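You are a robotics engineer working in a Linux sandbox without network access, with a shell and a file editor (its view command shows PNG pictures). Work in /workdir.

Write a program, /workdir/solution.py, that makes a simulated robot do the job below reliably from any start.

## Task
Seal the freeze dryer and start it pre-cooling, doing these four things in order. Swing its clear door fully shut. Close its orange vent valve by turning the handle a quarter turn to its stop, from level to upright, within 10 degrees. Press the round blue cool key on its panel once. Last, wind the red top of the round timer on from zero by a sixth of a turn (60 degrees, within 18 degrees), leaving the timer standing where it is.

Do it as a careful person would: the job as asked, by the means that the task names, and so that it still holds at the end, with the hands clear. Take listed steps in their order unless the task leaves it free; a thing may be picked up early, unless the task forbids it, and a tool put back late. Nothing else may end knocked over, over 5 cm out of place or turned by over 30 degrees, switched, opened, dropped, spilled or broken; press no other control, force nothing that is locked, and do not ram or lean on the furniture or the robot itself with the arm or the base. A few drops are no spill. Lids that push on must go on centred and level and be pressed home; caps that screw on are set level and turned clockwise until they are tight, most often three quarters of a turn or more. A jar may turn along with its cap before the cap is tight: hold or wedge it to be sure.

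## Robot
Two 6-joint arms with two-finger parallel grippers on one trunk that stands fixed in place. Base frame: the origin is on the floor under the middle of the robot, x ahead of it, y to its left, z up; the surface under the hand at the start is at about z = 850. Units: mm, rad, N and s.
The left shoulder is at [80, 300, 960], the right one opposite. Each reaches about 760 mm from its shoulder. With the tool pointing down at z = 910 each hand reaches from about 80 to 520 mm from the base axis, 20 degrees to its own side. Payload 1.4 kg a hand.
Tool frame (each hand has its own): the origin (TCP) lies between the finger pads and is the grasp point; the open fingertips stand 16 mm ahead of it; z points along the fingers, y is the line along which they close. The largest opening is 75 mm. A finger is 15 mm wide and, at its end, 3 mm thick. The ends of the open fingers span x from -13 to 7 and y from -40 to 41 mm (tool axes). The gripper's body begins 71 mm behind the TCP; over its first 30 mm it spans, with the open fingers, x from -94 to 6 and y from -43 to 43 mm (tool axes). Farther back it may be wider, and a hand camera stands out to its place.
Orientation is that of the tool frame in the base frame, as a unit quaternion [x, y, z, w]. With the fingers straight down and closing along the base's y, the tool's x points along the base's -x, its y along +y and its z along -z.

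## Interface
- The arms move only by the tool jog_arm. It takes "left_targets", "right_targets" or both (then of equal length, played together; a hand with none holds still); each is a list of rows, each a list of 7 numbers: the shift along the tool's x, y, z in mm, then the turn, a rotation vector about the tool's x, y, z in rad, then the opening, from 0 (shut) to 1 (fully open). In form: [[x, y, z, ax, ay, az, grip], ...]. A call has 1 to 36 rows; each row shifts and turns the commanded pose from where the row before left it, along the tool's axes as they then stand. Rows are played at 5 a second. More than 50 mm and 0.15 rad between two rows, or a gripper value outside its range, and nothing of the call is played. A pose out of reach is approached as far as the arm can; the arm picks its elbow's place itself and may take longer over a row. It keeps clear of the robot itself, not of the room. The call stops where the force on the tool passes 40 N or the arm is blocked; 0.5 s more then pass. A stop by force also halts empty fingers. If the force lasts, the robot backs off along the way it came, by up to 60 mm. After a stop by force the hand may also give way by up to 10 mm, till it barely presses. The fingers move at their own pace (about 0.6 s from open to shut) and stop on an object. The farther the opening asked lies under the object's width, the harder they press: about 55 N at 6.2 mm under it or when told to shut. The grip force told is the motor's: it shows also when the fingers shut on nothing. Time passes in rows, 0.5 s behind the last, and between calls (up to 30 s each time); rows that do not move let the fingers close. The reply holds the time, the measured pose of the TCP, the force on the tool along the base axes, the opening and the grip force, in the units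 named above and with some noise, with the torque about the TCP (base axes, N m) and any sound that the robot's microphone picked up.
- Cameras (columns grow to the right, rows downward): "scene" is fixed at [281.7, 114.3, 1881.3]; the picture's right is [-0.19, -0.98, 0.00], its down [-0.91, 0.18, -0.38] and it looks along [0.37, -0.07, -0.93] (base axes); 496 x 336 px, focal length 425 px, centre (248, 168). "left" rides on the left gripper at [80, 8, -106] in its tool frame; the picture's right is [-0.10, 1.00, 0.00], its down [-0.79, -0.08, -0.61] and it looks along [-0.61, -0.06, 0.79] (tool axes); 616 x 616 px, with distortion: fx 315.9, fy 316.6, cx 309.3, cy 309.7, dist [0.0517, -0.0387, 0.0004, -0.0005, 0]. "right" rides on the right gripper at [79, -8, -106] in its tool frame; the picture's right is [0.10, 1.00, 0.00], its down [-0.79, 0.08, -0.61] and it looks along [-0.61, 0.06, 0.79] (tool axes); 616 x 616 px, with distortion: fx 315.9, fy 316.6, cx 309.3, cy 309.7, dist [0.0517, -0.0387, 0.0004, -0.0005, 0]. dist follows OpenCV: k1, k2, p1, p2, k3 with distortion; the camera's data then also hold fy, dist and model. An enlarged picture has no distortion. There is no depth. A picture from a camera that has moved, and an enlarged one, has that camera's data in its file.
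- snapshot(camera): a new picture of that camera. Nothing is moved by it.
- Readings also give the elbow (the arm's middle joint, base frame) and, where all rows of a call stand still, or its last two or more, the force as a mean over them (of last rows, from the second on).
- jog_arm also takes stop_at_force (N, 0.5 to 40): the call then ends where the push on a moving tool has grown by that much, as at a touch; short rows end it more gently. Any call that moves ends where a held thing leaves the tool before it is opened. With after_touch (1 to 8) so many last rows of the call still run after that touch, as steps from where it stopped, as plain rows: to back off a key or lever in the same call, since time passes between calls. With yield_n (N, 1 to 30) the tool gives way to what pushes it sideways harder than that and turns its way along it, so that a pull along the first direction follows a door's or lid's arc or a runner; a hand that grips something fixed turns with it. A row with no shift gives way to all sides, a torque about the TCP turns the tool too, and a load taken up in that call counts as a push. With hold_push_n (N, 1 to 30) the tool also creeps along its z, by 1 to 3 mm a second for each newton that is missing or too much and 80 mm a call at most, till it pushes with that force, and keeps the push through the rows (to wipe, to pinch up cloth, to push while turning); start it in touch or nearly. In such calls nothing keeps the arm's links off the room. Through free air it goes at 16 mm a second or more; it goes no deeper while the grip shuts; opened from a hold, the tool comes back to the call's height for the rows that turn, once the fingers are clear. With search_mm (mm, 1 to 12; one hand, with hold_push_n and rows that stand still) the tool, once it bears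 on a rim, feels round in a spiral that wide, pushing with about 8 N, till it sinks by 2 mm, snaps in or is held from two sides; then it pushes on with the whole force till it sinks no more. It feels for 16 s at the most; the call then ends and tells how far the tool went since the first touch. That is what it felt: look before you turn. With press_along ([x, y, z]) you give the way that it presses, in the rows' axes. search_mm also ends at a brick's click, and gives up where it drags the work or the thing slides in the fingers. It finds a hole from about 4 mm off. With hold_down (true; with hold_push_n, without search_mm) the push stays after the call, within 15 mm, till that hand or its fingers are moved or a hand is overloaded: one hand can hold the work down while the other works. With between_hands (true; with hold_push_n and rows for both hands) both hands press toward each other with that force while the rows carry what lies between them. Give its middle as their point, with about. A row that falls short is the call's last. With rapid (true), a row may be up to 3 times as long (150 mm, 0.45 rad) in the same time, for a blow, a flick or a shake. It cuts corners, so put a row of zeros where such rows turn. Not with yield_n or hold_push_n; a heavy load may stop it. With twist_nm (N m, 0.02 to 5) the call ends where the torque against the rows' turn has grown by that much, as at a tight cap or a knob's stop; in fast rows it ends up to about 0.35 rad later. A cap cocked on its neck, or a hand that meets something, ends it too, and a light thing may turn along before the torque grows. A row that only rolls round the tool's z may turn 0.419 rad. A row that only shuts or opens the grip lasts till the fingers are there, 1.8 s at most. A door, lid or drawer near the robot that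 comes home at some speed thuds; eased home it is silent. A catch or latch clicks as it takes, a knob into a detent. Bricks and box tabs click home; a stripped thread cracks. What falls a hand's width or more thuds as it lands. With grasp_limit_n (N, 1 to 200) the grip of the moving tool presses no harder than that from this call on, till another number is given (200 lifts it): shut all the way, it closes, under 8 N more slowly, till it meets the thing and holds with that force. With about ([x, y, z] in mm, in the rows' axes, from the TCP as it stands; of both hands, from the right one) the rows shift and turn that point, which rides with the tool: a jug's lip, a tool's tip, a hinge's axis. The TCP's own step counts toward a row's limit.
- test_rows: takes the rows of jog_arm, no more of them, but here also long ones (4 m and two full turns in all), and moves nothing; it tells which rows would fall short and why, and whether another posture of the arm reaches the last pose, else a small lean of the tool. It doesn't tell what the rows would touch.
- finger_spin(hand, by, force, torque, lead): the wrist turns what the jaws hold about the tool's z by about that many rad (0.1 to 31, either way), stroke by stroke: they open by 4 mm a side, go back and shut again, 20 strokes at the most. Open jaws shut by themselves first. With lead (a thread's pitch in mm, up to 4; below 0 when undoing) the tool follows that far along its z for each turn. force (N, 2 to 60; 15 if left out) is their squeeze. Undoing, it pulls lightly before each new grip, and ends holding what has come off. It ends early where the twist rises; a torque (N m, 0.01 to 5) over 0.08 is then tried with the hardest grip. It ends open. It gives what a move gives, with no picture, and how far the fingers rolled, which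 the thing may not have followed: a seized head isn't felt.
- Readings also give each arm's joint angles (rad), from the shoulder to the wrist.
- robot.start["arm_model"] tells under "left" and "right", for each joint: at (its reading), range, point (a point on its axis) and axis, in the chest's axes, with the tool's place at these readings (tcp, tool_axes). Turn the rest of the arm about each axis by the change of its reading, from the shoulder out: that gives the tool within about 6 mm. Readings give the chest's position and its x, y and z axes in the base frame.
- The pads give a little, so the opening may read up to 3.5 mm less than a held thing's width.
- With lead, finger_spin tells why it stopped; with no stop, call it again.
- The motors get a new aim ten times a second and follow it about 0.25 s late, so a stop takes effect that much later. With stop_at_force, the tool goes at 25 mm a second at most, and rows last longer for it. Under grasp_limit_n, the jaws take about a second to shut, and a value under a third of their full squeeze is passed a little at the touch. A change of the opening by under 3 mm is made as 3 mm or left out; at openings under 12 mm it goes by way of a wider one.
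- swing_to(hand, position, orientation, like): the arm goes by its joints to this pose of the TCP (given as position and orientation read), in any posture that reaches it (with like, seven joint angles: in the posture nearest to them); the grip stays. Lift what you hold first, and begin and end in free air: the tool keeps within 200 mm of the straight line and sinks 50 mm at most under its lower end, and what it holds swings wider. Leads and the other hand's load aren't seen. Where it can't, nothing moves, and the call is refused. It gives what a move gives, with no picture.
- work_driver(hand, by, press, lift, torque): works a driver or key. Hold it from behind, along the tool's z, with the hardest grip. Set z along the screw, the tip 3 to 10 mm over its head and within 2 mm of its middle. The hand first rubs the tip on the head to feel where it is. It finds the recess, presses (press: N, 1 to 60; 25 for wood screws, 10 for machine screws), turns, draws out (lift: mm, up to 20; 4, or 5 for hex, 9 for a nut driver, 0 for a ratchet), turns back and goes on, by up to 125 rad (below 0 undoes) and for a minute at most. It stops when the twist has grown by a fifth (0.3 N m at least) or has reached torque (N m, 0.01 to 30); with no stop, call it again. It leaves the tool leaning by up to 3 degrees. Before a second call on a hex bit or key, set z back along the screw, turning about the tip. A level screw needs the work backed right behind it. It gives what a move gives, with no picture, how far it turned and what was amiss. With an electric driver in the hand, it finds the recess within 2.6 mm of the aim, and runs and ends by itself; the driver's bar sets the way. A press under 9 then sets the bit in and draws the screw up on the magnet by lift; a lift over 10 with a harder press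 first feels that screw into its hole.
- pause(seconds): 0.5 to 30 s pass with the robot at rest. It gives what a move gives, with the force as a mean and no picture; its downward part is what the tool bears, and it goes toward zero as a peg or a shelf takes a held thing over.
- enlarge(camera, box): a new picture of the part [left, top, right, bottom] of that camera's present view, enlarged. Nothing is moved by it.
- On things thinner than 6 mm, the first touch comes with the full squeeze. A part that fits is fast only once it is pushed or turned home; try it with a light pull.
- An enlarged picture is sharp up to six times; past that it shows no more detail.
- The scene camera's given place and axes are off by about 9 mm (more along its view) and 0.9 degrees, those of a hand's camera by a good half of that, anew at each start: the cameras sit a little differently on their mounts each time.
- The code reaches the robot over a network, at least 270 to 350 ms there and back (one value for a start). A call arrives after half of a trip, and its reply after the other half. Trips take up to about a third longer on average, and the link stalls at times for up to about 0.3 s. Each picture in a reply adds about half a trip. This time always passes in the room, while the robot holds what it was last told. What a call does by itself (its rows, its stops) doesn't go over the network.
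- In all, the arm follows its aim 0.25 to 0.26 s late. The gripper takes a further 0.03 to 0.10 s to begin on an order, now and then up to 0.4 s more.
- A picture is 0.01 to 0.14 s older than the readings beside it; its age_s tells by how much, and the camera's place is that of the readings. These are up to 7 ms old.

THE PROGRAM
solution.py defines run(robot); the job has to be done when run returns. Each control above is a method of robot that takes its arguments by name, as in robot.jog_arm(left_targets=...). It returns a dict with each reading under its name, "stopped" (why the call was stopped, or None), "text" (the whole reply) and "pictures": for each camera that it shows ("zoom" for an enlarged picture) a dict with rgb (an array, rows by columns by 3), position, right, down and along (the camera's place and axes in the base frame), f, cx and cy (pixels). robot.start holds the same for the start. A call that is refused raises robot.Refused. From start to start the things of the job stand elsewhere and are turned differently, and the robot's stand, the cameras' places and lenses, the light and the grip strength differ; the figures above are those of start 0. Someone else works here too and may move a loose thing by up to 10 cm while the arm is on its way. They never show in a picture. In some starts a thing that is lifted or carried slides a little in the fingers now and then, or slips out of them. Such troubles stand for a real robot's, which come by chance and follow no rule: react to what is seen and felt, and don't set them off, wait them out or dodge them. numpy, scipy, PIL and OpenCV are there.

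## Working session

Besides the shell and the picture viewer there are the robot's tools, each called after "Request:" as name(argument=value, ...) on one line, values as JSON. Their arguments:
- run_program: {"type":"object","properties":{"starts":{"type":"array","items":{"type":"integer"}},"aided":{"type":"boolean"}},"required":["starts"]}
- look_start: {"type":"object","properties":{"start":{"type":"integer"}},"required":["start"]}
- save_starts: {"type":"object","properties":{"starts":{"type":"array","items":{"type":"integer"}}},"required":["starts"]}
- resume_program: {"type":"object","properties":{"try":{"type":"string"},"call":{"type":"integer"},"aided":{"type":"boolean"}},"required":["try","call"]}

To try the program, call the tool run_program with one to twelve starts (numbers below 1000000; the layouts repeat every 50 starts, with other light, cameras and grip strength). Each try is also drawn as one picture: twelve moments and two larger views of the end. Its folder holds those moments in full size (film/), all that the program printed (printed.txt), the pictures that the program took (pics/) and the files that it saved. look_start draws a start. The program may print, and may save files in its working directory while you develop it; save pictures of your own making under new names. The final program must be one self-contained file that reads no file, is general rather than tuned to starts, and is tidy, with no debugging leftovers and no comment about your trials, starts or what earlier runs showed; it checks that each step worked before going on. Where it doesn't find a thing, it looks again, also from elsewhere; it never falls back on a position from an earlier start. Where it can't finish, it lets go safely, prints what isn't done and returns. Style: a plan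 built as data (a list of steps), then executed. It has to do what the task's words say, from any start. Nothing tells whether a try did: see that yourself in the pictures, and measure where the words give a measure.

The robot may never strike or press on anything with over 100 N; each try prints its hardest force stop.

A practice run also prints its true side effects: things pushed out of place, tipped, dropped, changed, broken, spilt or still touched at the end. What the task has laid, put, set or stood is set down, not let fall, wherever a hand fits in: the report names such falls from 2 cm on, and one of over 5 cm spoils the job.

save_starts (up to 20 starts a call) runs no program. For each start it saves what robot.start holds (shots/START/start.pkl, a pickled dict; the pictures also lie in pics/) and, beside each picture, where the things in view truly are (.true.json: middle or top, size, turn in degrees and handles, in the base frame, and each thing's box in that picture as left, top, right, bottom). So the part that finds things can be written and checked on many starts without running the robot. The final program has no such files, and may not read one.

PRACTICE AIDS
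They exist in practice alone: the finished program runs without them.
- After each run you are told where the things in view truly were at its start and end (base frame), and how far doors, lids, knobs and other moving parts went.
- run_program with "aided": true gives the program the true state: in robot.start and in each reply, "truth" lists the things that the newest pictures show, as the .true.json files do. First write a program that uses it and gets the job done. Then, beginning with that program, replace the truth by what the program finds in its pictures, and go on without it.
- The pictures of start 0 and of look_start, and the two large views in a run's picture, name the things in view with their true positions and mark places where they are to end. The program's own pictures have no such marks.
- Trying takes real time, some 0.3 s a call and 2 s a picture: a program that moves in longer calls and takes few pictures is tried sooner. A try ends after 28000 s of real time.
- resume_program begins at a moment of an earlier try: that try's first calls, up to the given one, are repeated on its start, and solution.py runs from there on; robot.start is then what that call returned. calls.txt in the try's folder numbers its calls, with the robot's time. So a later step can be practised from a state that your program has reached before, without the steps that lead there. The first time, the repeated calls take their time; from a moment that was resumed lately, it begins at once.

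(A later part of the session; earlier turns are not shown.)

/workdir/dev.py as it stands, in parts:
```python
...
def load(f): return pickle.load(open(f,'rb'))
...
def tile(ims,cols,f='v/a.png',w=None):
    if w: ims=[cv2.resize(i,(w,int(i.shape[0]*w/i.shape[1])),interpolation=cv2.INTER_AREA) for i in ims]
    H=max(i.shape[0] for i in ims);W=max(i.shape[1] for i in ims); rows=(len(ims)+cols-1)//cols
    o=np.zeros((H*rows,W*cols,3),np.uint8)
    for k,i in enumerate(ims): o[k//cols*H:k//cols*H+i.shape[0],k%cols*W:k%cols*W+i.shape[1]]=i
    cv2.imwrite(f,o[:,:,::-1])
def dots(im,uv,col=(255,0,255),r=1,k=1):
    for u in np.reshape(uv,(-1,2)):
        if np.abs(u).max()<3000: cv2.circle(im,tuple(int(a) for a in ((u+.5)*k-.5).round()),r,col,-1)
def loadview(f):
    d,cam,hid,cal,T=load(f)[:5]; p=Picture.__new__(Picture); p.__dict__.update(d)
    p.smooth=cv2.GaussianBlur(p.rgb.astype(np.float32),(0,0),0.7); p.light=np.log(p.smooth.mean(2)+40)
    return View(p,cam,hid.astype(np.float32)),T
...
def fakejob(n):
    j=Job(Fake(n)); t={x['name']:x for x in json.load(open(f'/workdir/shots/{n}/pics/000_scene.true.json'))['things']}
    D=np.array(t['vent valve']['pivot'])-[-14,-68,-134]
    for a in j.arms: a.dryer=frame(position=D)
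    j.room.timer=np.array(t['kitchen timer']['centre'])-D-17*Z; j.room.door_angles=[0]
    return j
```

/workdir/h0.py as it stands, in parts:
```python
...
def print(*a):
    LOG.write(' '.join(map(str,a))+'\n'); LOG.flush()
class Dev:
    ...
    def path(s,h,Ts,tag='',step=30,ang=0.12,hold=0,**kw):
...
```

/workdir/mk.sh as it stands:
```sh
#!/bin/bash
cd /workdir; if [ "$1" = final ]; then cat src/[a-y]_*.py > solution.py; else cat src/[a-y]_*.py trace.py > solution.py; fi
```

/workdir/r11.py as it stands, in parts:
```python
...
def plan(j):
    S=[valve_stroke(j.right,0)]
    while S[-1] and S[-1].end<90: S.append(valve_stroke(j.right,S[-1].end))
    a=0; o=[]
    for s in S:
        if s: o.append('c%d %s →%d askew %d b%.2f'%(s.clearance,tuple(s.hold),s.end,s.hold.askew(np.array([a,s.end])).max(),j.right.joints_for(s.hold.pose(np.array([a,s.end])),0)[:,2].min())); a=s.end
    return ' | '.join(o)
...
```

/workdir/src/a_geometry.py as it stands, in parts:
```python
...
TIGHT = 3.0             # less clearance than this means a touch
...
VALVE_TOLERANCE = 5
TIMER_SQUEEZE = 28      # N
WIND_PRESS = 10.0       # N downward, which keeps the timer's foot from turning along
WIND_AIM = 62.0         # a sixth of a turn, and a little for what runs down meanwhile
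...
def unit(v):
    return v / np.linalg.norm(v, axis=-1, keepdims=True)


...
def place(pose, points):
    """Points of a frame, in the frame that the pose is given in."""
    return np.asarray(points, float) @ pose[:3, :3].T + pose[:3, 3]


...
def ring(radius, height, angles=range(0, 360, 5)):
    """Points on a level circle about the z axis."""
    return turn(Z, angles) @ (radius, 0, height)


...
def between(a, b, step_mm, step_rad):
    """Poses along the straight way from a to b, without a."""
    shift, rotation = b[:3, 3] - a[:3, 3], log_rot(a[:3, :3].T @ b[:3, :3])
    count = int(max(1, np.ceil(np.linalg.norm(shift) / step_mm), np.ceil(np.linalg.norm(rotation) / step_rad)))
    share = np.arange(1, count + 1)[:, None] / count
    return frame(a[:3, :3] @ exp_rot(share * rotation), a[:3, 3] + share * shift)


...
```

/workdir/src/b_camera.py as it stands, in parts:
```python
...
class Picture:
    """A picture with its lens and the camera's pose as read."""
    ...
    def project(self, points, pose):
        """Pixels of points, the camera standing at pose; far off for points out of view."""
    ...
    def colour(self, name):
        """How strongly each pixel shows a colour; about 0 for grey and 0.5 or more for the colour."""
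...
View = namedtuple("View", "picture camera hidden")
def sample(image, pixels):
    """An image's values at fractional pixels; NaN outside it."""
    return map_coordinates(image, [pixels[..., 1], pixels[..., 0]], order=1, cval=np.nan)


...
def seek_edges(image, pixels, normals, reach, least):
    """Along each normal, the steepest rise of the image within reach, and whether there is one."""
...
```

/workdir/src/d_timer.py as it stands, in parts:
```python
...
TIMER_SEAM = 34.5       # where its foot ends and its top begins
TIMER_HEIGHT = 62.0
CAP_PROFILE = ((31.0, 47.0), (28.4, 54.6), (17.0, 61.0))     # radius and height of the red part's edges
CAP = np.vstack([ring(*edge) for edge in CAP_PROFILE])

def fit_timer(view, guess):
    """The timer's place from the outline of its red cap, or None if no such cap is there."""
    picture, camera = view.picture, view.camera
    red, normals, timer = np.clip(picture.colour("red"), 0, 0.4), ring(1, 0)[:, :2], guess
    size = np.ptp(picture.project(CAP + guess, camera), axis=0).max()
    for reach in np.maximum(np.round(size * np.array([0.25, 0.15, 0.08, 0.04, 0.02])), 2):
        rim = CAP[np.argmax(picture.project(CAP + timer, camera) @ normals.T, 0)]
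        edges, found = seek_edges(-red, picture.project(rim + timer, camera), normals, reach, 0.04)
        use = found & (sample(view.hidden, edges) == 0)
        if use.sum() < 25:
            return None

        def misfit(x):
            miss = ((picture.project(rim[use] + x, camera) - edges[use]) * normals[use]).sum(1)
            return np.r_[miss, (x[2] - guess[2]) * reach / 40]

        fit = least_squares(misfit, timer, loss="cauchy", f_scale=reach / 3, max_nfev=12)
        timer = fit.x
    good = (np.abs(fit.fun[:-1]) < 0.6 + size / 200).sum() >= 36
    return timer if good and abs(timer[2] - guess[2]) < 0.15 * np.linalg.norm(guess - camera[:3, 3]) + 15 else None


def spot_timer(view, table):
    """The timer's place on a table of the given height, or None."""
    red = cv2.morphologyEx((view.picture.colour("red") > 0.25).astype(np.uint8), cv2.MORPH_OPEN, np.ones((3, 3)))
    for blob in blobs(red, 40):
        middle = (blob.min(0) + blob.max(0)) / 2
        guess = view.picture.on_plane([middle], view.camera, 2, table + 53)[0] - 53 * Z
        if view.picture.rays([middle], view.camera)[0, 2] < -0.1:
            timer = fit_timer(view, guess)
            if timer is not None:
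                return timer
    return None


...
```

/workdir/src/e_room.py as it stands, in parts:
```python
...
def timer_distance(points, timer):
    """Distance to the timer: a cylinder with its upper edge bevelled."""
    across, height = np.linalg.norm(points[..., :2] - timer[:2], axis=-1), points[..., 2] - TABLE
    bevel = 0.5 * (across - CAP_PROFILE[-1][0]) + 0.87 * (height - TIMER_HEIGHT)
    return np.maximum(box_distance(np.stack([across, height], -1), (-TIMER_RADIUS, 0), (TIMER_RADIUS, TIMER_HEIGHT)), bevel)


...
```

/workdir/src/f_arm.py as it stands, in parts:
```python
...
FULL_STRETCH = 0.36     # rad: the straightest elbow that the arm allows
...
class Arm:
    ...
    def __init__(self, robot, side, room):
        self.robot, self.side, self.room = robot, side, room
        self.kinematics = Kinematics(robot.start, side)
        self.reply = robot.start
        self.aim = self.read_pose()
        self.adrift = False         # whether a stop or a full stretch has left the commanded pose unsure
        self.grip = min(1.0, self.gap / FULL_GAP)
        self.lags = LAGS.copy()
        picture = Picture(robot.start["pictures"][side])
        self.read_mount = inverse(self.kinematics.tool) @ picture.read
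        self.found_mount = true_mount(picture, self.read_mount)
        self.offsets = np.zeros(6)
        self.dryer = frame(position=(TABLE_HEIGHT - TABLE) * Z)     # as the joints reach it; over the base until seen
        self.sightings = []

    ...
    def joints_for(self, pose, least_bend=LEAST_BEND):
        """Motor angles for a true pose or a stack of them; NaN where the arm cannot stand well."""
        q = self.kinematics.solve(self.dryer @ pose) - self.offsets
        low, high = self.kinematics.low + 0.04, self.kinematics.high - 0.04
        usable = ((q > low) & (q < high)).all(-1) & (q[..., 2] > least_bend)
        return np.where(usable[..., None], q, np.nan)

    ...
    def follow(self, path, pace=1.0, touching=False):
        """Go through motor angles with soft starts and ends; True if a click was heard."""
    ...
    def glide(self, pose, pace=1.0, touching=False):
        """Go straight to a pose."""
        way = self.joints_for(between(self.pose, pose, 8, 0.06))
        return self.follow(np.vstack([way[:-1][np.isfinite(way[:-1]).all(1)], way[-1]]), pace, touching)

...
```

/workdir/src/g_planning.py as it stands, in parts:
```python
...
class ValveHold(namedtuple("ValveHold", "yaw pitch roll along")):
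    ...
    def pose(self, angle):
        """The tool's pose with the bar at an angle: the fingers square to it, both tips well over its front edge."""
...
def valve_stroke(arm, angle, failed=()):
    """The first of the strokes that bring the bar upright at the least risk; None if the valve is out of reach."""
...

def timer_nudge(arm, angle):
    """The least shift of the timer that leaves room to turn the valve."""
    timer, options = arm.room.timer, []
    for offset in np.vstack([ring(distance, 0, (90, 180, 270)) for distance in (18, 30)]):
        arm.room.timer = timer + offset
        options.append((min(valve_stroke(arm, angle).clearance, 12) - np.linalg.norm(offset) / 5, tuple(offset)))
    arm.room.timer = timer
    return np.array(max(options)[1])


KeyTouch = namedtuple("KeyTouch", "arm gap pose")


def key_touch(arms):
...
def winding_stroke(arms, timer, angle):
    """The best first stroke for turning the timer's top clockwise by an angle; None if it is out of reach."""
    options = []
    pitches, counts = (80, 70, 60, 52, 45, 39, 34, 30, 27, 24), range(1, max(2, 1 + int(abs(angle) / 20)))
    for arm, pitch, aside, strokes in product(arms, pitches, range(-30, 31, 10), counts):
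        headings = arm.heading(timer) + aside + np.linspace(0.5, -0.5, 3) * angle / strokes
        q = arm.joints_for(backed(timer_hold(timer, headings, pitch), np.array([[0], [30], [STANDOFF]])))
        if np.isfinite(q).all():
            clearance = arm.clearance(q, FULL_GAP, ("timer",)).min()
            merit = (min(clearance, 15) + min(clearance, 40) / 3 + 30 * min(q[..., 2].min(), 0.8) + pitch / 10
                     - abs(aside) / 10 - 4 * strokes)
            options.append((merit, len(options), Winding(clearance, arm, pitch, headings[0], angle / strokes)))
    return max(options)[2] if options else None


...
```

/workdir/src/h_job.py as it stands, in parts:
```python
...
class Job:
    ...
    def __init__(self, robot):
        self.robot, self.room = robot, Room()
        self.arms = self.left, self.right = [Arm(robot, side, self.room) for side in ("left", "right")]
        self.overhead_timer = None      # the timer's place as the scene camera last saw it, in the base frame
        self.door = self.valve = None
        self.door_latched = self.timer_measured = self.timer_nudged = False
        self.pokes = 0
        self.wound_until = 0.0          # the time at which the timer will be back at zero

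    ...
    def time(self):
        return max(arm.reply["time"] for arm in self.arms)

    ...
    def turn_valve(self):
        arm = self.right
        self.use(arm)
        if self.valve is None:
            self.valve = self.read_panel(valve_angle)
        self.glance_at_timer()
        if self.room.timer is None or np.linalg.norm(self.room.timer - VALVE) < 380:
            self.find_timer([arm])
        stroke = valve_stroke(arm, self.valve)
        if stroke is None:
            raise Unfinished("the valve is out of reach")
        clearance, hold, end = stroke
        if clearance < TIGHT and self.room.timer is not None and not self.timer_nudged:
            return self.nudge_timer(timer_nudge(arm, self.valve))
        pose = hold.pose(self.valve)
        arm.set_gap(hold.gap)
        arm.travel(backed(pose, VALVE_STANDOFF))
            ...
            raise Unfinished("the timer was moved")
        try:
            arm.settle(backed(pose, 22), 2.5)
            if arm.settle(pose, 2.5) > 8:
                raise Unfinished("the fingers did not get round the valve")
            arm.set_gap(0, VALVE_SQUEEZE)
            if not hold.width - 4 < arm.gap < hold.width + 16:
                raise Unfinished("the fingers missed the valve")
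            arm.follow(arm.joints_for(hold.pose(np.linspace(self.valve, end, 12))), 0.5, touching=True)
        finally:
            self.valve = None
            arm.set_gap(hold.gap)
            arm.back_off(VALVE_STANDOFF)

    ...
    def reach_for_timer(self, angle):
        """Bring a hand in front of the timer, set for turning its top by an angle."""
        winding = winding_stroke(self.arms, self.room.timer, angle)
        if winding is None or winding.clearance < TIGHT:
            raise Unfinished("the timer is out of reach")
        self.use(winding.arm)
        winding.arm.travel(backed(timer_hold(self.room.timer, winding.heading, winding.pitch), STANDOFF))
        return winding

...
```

View /workdir/v/a.png

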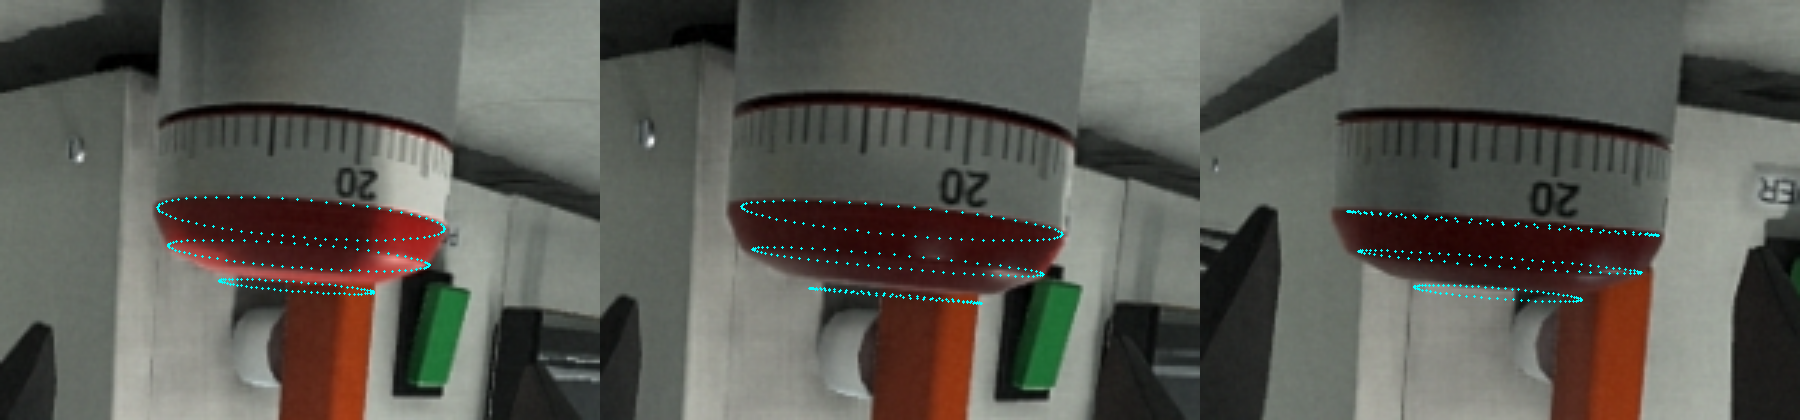

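```bash
cd /workdir && cat > q17.py <<'E'
exec(open('dev.py').read())
def fit_new(view, guess, CAP=CAP):
    picture, camera = view.picture, view.camera
    red, timer = np.clip(picture.colour("red"), 0, 0.4), guess
    size = np.ptp(picture.project(CAP + guess, camera), axis=0).max()
    for reach in np.maximum(np.round(size * np.array([0.25, 0.15, 0.08, 0.04, 0.02])), 2):
        rim, normals = silhouette(picture.project(CAP + timer, camera), CAP)
        edges, found = seek_edges(-red, picture.project(rim + timer, camera), normals, reach, 0.04)
        use = found & (sample(view.hidden, edges) == 0)
        if use.sum() < 25:
            return None
        def misfit(x):
            miss = ((picture.project(rim[use] + x, camera) - edges[use]) * normals[use]).sum(1)
            return np.r_[miss, (x[2] - guess[2]) * reach / 40]
        fit = least_squares(misfit, timer, loss="cauchy", f_scale=reach / 3, max_nfev=12)
        timer = fit.x
    good = (np.abs(fit.fun[:-1]) < 0.6 + size / 200).sum() >= 36
    return timer if good and abs(timer[2] - guess[2]) < 0.15 * np.linalg.norm(guess - camera[:3, 3]) + 15 else None
WX=1
def silhouette(pixels, points, count=72):
    hull = cv2.convexHull(np.clip(pixels,-9000,9000).astype(np.float32), returnPoints=False).ravel()
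    sides = pixels[np.roll(hull, -1)] - pixels[hull]
    scale=np.ptp(pixels,axis=0)**WX
    along = np.r_[0, np.cumsum(np.linalg.norm(sides/scale, axis=1))]
    marks = (np.arange(count) + 0.5) / count * along[-1]
    side = np.searchsorted(along, marks) - 1
    share = (marks - along[side]) / np.diff(along)[side]
    return points[hull[side]] + share[:, None] * (points[np.roll(hull, -1)[side]] - points[hull[side]]), unit(sides[side])[:, ::-1] * (1, -1)
if not os.path.exists('tv.pkl'):
    F=[]
    for f in sorted(glob.glob('runs/02[2-7]_*/v*.pkl')):
        r=load(f); T=r[4]
        if 'kitchen timer' not in T or 'vent valve' not in T or r[3]: continue
        D=np.array(T['vent valve']['pivot'])-[-14,-68,-134]; t=np.array(T['kitchen timer']['centre'])-D-17*Z
        d=t+50*Z-r[1][:3,3]
        if np.linalg.norm(d)<300 and unit(d)@r[1][:3,2]>0.75: F.append((f,t))
    pickle.dump(F,open('tv.pkl','wb'))
if __name__=='__main__':
  rows=[]
  for f,t in load('tv.pkl'):
    v,_=loadview(f); d=t+50*Z-v.camera[:3,3]; el=-np.degrees(np.arcsin(unit(d)[2])); u=unit(d); o=[]
    for k,fn in enumerate((fit_timer,fit_new,fit_new)):
        WX=k-1; g=fn(v,t+(3,-3,0)); o.append(np.nan if g is None else (g-t)@u)
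    rows.append((el,np.linalg.norm(d),*o,f[5:-4]))
  rows.sort()
  for r in rows:
    if r[0]<22: print('%.0f %.0f  %.1f %.1f %.1f %s'%r)
  A=np.array([r[:5] for r in rows]); B=A[A[:,0]>=22]; print(len(B),np.nanmean(B,0),np.nanstd(B,0),np.isnan(B).sum(0))
E
python3 q17.py
```

```text
-2 175  7.4 nan nan 023_start11/v21
1 182  nan 35.4 3.3 027_start15/v18
2 172  2.1 18.3 2.7 023_start11/v25
4 176  7.1 34.0 6.9 023_start15/v34
4 180  nan 40.8 3.1 023_start15/v22
4 184  6.4 38.0 2.1 023_start15/v26
4 166  nan 23.1 3.9 023_start11/v24
4 178  nan 37.7 nan 023_start15/v33
5 182  12.4 40.5 3.0 023_start15/v21
5 182  11.0 44.1 2.3 027_start15/v17
5 180  11.2 42.4 nan 023_start15/v25
5 166  9.6 20.7 4.2 023_start11/v20
6 160  14.7 23.7 4.3 023_start11/v17
7 213  0.9 2.5 -0.8 027_start15/v16
7 180  5.2 21.7 2.9 023_start15/v30
7 211  1.1 2.6 -0.3 023_start15/v20
8 211  3.7 13.0 3.1 023_start15/v32
9 210  2.3 9.2 1.0 023_start15/v24
9 180  6.7 21.5 nan 023_start15/v29
9 177  3.3 18.9 nan 023_start15/v08
9 179  3.6 5.7 3.9 027_start15/v08
9 200  8.5 nan 5.5 023_start11/v16
9 208  3.6 6.6 4.4 023_start11/v23
9 201  4.3 6.6 3.1 023_start11/v19
11 213  4.6 14.6 10.8 023_start15/v07
12 214  4.0 14.8 9.6 027_start15/v07
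12 210  2.9 8.9 3.4 023_start15/v28
14 182  2.3 6.1 2.2 023_start13/v22
14 187  -0.6 0.7 -0.5 023_start13/v23
17 217  2.1 3.3 1.9 023_start13/v21
20 185  0.0 2.8 0.9 023_start13/v07
54 [ 37.6  232.89   0.83   1.27   0.98] [ 9.76 42.66  1.86  2.12  2.01] [0 0 0 0 0]
```

```bash
cd /workdir && cat > q18.py <<'E'
__name__='x'; exec(open('q17.py').read())
def fit3(view, guess, hull, lin, swell):
    picture, camera = view.picture, view.camera
    red, timer, normals = np.clip(picture.colour("red"), 0, 0.4), guess, ring(1, 0)[:, :2]
    linear=np.maximum(picture.colour("red")*(picture.smooth[...,0]+30),0)/120
    size = np.ptp(picture.project(CAP + guess, camera), axis=0).max()
    for i,reach in enumerate(np.maximum(np.round(size * np.array([0.25, 0.15, 0.08, 0.04, 0.02])), 2)):
        if hull: rim, normals = silhouette(picture.project(CAP + timer, camera), CAP)
        else: rim = CAP[np.argmax(picture.project(CAP + timer, camera) @ normals.T, 0)]
        edges, found = seek_edges(-(linear if lin and i>2 else red), picture.project(rim + timer, camera), normals, reach+swell, 0.04)
        use = found & (sample(view.hidden, edges) == 0)
        if use.sum() < 25:
            return None
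        def misfit(x):
            miss = ((picture.project(rim[use] + x[:3], camera) - edges[use]) * normals[use]).sum(1)+x[3]*swell
            return np.r_[miss, x[3]*1, (x[2] - guess[2]) * reach / 40]
        fit = least_squares(misfit, np.r_[timer,0], loss="cauchy", f_scale=reach / 3, max_nfev=12)
        timer = fit.x[:3]
    good = (np.abs(fit.fun[:-2]) < 0.6 + size / 200).sum() >= 36
    return timer if good and abs(timer[2] - guess[2]) < 0.15 * np.linalg.norm(guess - camera[:3, 3]) + 15 else None
rows=[]; V=list(product((0,1),(0,1),(0,1)))
for f,t in load('tv.pkl'):
    v,_=loadview(f); d=t+50*Z-v.camera[:3,3]; el=-np.degrees(np.arcsin(unit(d)[2])); u=unit(d)
    rows.append([el]+[np.nan if g is None else (g-t)@u for g in (fit3(v,t+(3,-3,0),*x) for x in V)])
A=np.array(rows); print(V)
for lo,hi in ((-9,8),(8,22),(22,90)):
    B=A[(A[:,0]>lo)&(A[:,0]<=hi),1:]; print(len(B),'mean',np.nanmean(B,0),'\n  sd',np.nanstd(B,0),'max',np.nanmax(abs(B),0),'nan',np.isnan(B).sum(0))
E
python3 q18.py
```

```text
[(0, 0, 0), (0, 0, 1), (0, 1, 0), (0, 1, 1), (1, 0, 0), (1, 0, 1), (1, 1, 0), (1, 1, 1)]
17 mean [  7.13   3.66   6.02   3.25   2.9  -10.16   2.33  -9.19] 
  sd [4.29 3.02 3.73 3.5  1.8  1.48 0.9  0.3 ] max [14.66 10.02 14.64 10.18  6.87 12.11  4.03  9.49] nan [ 4  1  4  2  3 13  3 15]
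14 mean [  3.42  -0.56   3.08  -1.27   3.86 -11.24   3.06 -13.4 ] 
  sd [2.25 3.72 2.02 3.63 3.25 1.68 2.22 3.15] max [ 8.48  8.12  7.39  7.29 10.8  14.48  6.76 16.55] nan [ 0  2  0  2  2  8  1 12]
54 mean [ 0.83 -4.33  0.76 -5.1   0.98 -4.48  0.82 -5.5 ] 
  sd [1.86 5.22 1.81 4.79 2.01 4.62 1.79 4.85] max [ 4.94 24.01  4.45 19.96  5.8  20.63  4.43 21.25] nan [0 4 0 3 0 4 0 3]
```

```bash
cd /workdir && python3 - <<'E'
p='src/d_timer.py'; s=open(p).read()
a=s.index('def fit_timer'); b=s.index('def spot_timer')
s=s[:a]+'''def cap_outline(view, timer, count=72):
    """Points spread evenly along the outline of the red cap, and the outline's normals in the picture."""
    pixels = np.clip(view.picture.project(CAP + timer, view.camera), -9000, 9000)
    hull = cv2.convexHull(pixels.astype(np.float32), returnPoints=False).ravel()
    hull = np.r_[hull, hull[0]]
    sides = np.diff(pixels[hull], axis=0)
    along = np.r_[0, np.cumsum(np.linalg.norm(sides / np.ptp(pixels, axis=0), axis=1))]
    marks = (np.arange(count) + 0.5) / count * along[-1]
    points = np.transpose([np.interp(marks, along, column) for column in CAP[hull].T])
    return points, unit(sides[np.searchsorted(along, marks) - 1])[:, ::-1] * (1, -1)


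def fit_timer(view, guess):
    """The timer's place from the outline of its red cap, or None if no such cap is there."""
    picture, camera, timer = view.picture, view.camera, guess
    red = np.maximum(picture.colour("red"), 0)
    coarse, fine = np.minimum(red, 0.4), red * (picture.smooth[..., 0] + 30) / 120
    size = np.ptp(picture.project(CAP + guess, camera), axis=0).max()
    if not 5 < size < 400:
        return None
    for image, share in ((coarse, 0.25), (coarse, 0.15), (coarse, 0.08), (fine, 0.04), (fine, 0.02)):
        reach = max(2, round(size * share))
        rim, normals = cap_outline(view, timer)
        edges, found = seek_edges(-image, picture.project(rim + timer, camera), normals, reach, 0.04)
        use = found & (sample(view.hidden, edges) == 0)
        if use.sum() < 25:
            return None

        def misfit(x):
            miss = ((picture.project(rim[use] + x, camera) - edges[use]) * normals[use]).sum(1)
            return np.r_[miss, (x[2] - guess[2]) * reach / 40]

        fit = least_squares(misfit, timer, loss="cauchy", f_scale=reach / 3, max_nfev=12)
        timer = fit.x
    good = (np.abs(fit.fun[:-1]) < 0.6 + size / 150).sum() >= 32
    return timer if good and abs(timer[2] - guess[2]) < 0.15 * np.linalg.norm(guess - camera[:3, 3]) + 15 else None


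'''+s[b:]
open(p,'w').write(s)
E
cat > q19.py <<'E'
exec(open('dev.py').read())
src=open('src/d_timer.py').read().replace("    good = (np","    global INFO; INFO=(use.sum(),(np.abs(fit.fun[:-1]) < 0.6 + size / 150).sum(),edges[use],timer)\n    good = (np"); exec(src)
rows=[]; ims=[]
for f,t in load('tv.pkl'):
    v,_=loadview(f); d=t+50*Z-v.camera[:3,3]; el=-np.degrees(np.arcsin(unit(d)[2])); u=unit(d); INFO=None
    g=fit_timer(v,t+(3,-3,0)); rows.append((INFO[1] if INFO else 0,INFO[0] if INFO else 0,el,np.nan if g is None else (g-t)@u,f,INFO,t))
rows.sort(key=lambda r:r[0])
for r in rows[:8]:
    print(r[:5]); v,_=loadview(r[4]); m=v.picture.project(r[6]+45*Z,v.camera).astype(int); k=2
    im=cv2.resize(v.picture.rgb[m[1]-70:m[1]+70,m[0]-100:m[0]+100],None,fx=k,fy=k)
    if r[5]: dots(im,v.picture.project(cap_outline(v,r[5][3])[0]+r[5][3],v.camera)-(m-(100,70)),(0,255,255),k=k); dots(im,r[5][2]-(m-(100,70)),(255,255,0),k=k)
    ims.append(im)
tile(ims,4)
for n in range(20):
    j=fakejob(n); P=Picture(j.robot.start['pictures']['scene']); s=spot_timer(View(P,P.read,np.zeros_like(P.light)),850); print(n,None if s is None else (s-place(j.right.dryer,j.room.timer)).round(),end='; ')
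E
python3 q19.py
```

```text
(np.int64(26), np.int64(32), np.float64(-1.6890663096884195), nan, 'runs/023_start11/v21.pkl')
(np.int64(35), np.int64(38), np.float64(2.481608945647277), np.float64(-0.258351772943851), 'runs/023_start11/v25.pkl')
(np.int64(36), np.int64(38), np.float64(8.574138855727636), np.float64(4.174778513233299), 'runs/023_start15/v29.pkl')
(np.int64(37), np.int64(41), np.float64(4.311253903470652), np.float64(2.2035083018838963), 'runs/023_start15/v33.pkl')
(np.int64(38), np.int64(41), np.float64(4.507087012068074), np.float64(3.021432319196997), 'runs/023_start15/v21.pkl')
(np.int64(39), np.int64(41), np.float64(8.688327514640394), np.float64(0.9458861297051551), 'runs/023_start15/v08.pkl')
(np.int64(39), np.int64(40), np.float64(3.7691518751886526), np.float64(4.025149051648329), 'runs/023_start15/v34.pkl')
(np.int64(40), np.int64(42), np.float64(4.875189941620038), np.float64(2.526494213805138), 'runs/023_start15/v25.pkl')
0 [ 17.   1. -29.]; 1 [-19.  22. -20.]; 2 [ 31. -30. -71.]; 3 [ 11.  -3. -21.]; 4 [ 22.  -0. -46.]; 5 [  5.  -0. -31.]; 6 [  8. -20. -15.]; 7 [ 20. -16. -46.]; 8 [ -3.  11. -48.]; 9 [  5. -27. -51.]; 10 [ 12.  36. -51.]; 11 [-14.   8. -19.]; 12 [ 19.  14. -52.]; 13 [ 16.   5. -36.]; 14 [-21.  -3. -31.]; 15 [ 43.  -4. -40.]; 16 [-10.  -4. -84.]; 17 [ 26. -12. -39.]; 18 [ 20. -14. -65.]; 19 [  3.  -6. -45.]; 
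```

View /workdir/v/a.png

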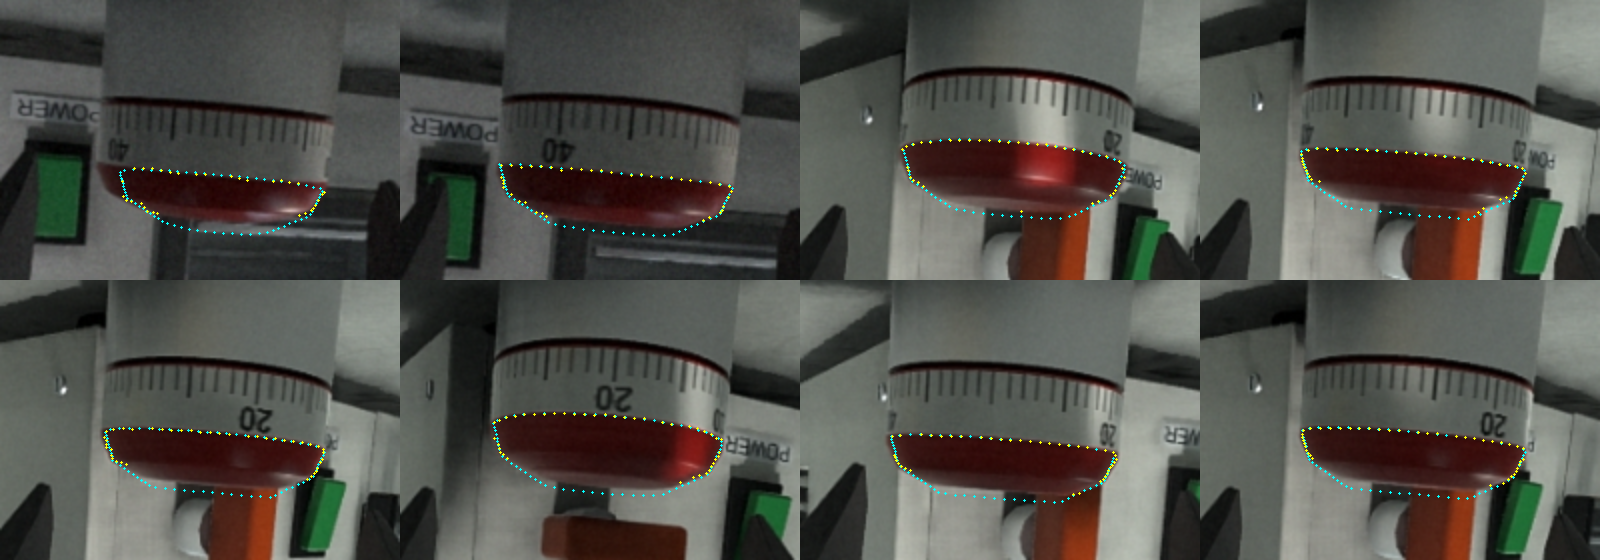

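```bash
cd /workdir && cat > q20.py <<'E'
exec(open('dev.py').read())
src=open('src/d_timer.py').read().replace("    good = (np","    global INFO; INFO=(use.sum(),(np.abs(fit.fun[:-1]) < 0.6 + size / 150).sum(),edges[use],timer)\n    good = (np"); exec(src)
V=[(loadview(f)[0],t) for f,t in load('tv.pkl')]
for prof in (((31,47),(28.4,54.6),(17,61)),((31,47),(28.4,54.6),(20,58.3)),((31,47),(28.4,54),(22,57.3)),((31,47),(28,53.5),(17,58)),((31,47.3),(28.8,53),(23,56.5),(12,58))):
    CAP=np.vstack([ring(*e) for e in prof]); rows=[]
    for v,t in V:
        d=t+50*Z-v.camera[:3,3]; el=-np.degrees(np.arcsin(unit(d)[2])); u=unit(d); INFO=None
        g=fit_timer(v,t+(3,-3,0)); rows.append((el,INFO[1] if INFO else 0,np.nan if g is None else (g-t)@u))
    A=np.array(rows); print(prof)
    for lo,hi in ((-9,8),(8,22),(22,90)):
        B=A[(A[:,0]>lo)&(A[:,0]<=hi),1:]; print('   inl mean %.0f min %.0f  err %.1f sd %.1f max %.1f nan %d'%(B[:,0].mean(),B[:,0].min(),np.nanmean(B[:,1]),np.nanstd(B[:,1]),np.nanmax(abs(B[:,1])),np.isnan(B[:,1]).sum()))
E
python3 q20.py
```

```text
((31, 47), (28.4, 54.6), (17, 61))
   inl mean 41 min 26  err 2.2 sd 1.1 max 4.0 nan 1
   inl mean 43 min 36  err 3.1 sd 2.2 max 6.8 nan 0
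   inl mean 58 min 43  err 0.8 sd 1.8 max 4.4 nan 0
((31, 47), (28.4, 54.6), (20, 58.3))
   inl mean 55 min 41  err 2.5 sd 4.5 max 20.0 nan 0
   inl mean 57 min 50  err 0.9 sd 1.3 max 3.1 nan 0
   inl mean 60 min 44  err 0.5 sd 1.6 max 3.9 nan 0
((31, 47), (28.4, 54), (22, 57.3))
   inl mean 49 min 34  err 1.4 sd 3.8 max 16.1 nan 0
   inl mean 55 min 46  err -0.5 sd 1.3 max 2.7 nan 0
   inl mean 61 min 53  err -1.1 sd 1.5 max 4.9 nan 0
((31, 47), (28, 53.5), (17, 58))
   inl mean 51 min 35  err -1.7 sd 1.7 max 5.2 nan 0
   inl mean 56 min 51  err -3.2 sd 1.2 max 4.9 nan 0
   inl mean 60 min 48  err -3.5 sd 1.4 max 6.5 nan 0
((31, 47.3), (28.8, 53), (23, 56.5), (12, 58))
   inl mean 49 min 39  err -0.3 sd 1.9 max 5.5 nan 0
   inl mean 50 min 39  err -2.1 sd 1.4 max 4.8 nan 0
   inl mean 60 min 51  err -2.9 sd 1.5 max 5.8 nan 0
```

```bash
cd /workdir && sed -i 's/(17.0, 61.0))/(20.0, 58.3))/' src/d_timer.py && sed -i 's/0.5 \* (across - CAP_PROFILE\[-1\]\[0\])/0.5 * (across - TIMER_CROWN)/' src/e_room.py && sed -i 's/^TIMER_HEIGHT = 62.0/TIMER_HEIGHT = 62.0\nTIMER_CROWN = 17.0      # radius at that height/' src/d_timer.py && cat > q21.py <<'E'
exec(open('dev.py').read())
src=open('src/d_timer.py').read().replace("        timer = fit.x\n","        timer = fit.x; print(reach,use.sum(),timer)\n"); exec(src)
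f,t=[x for x in load('tv.pkl') if '023_start11/v21' in x[0]][0]; v=loadview(f)[0]; print(t); fit_timer(v,t+(3,-3,0)); fit_timer(v,t)
m=v.picture.project(t+45*Z,v.camera).astype(int); r=np.maximum(v.picture.colour('red'),0); cut=lambda a: cv2.resize(a[m[1]-40:m[1]+50,m[0]-90:m[0]+90],None,fx=3,fy=3)
g=lambda a: np.repeat(np.clip(a*500,0,255).astype(np.uint8)[...,None],3,2)
tile([cut(np.clip(v.picture.rgb*2.,0,255).astype(np.uint8)),cut(g(np.minimum(r,.4))),cut(g(r*(v.picture.smooth[...,0]+30)/120))],3)
E
python3 q21.py
```

```text
[-110.   47. -212.]
28 50 [ -77.6    66.84 -202.09]
17 72 [ -94.94   58.09 -203.46]
9 70 [ -96.79   57.26 -203.66]
5 56 [ -93.48   58.52 -203.22]
2 46 [ -92.77   58.86 -203.2 ]
29 53 [ -82.74   64.66 -202.62]
17 72 [ -96.61   57.37 -203.65]
9 72 [ -97.92   56.69 -203.8 ]
5 54 [ -94.69   57.94 -203.31]
2 40 [ -93.32   58.56 -203.05]
```

View /workdir/v/a.png

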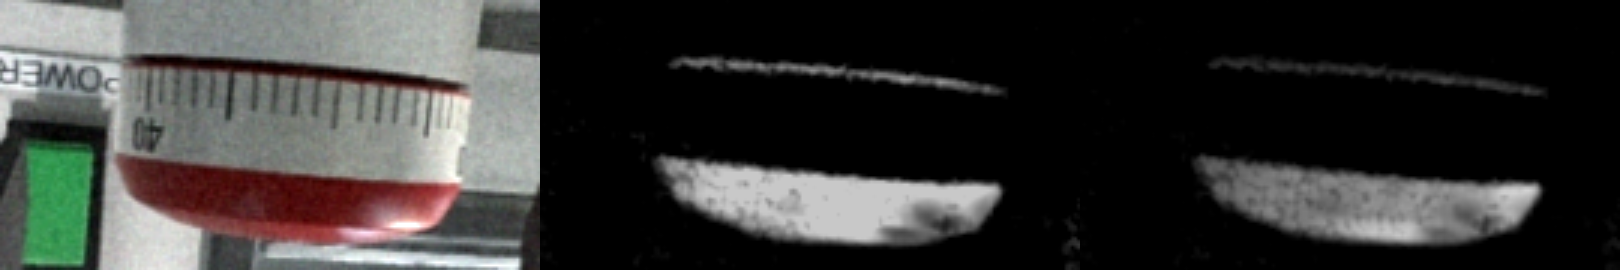

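```bash
cd /workdir && python3 - <<'E'
p='src/g_planning.py'; s=open(p).read()
a=s.index('def timer_nudge'); b=s.index('KeyTouch = ')
s=s[:a]+'''def timer_nudge(arm, angle):
    """A small shift of the timer that leaves room to turn the valve, and to wind the timer afterwards."""
    timer, options = arm.room.timer, []
    for offset in ring(NUDGE, 0, range(90, 271, 45)):
        arm.room.timer = timer + offset
        plans = valve_stroke(arm, angle), winding_stroke([arm], arm.room.timer, WIND_AIM)
        valve, winding = (plan.clearance if plan else 0 for plan in plans)
        options.append((min(valve, 12) + min(winding, 25) / 5, tuple(offset)))
    arm.room.timer = timer
    return np.array(max(options)[1])


'''+s[b:]
s=s.replace("range(1, max(2, 1 + int(abs(angle) / 20)))","range(1, max(2, 1 + int(abs(angle) / 15)))")
open(p,'w').write(s)
p='src/a_geometry.py'; s=open(p).read()
s=s.replace("TIMER_SQUEEZE = 28 ","NUDGE = 22.0            # how far the timer is slid if it stands in the valve's way\nTIMER_SQUEEZE = 28 "); open(p,'w').write(s)
p='src/f_arm.py'; s=open(p).read()
s=s.replace("way = self.joints_for(between(self.pose, pose, 8, 0.06))","way = self.joints_for(between(self.pose, pose, 8, 0.06), FULL_STRETCH)"); open(p,'w').write(s)
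p='src/h_job.py'; s=open(p).read()
s=s.replace("        self.pokes = 0\n","        self.failed_holds = []\n        self.pokes = 0\n")
s=s.replace("stroke = valve_stroke(arm, self.valve)","stroke = valve_stroke(arm, self.valve, self.failed_holds)")
s=s.replace('''            arm.follow(arm.joints_for(hold.pose(np.linspace(self.valve, end, 12))), 0.5, touching=True)
        finally:''','''            arm.follow(arm.joints_for(hold.pose(np.linspace(self.valve, end, 12)), FULL_STRETCH), 0.5, touching=True)
        except Unfinished:
            self.failed_holds.append(hold)
            raise
        finally:''')
s=s.replace('''        if winding is None or winding.clearance < TIGHT:
            raise''','''        if winding is None or winding.clearance < 0:
            self.timer_measured = False
            raise''')
open(p,'w').write(s)
E
cat > r13.py <<'E'
exec(open('dev.py').read())
j=fakejob(15); t0=time.time(); print(timer_nudge(j.right,0),time.time()-t0)
E
python3 r13.py; ./mk.sh
```

```text
[-15.56 -15.56   0.  ] 24.47941756248474
```

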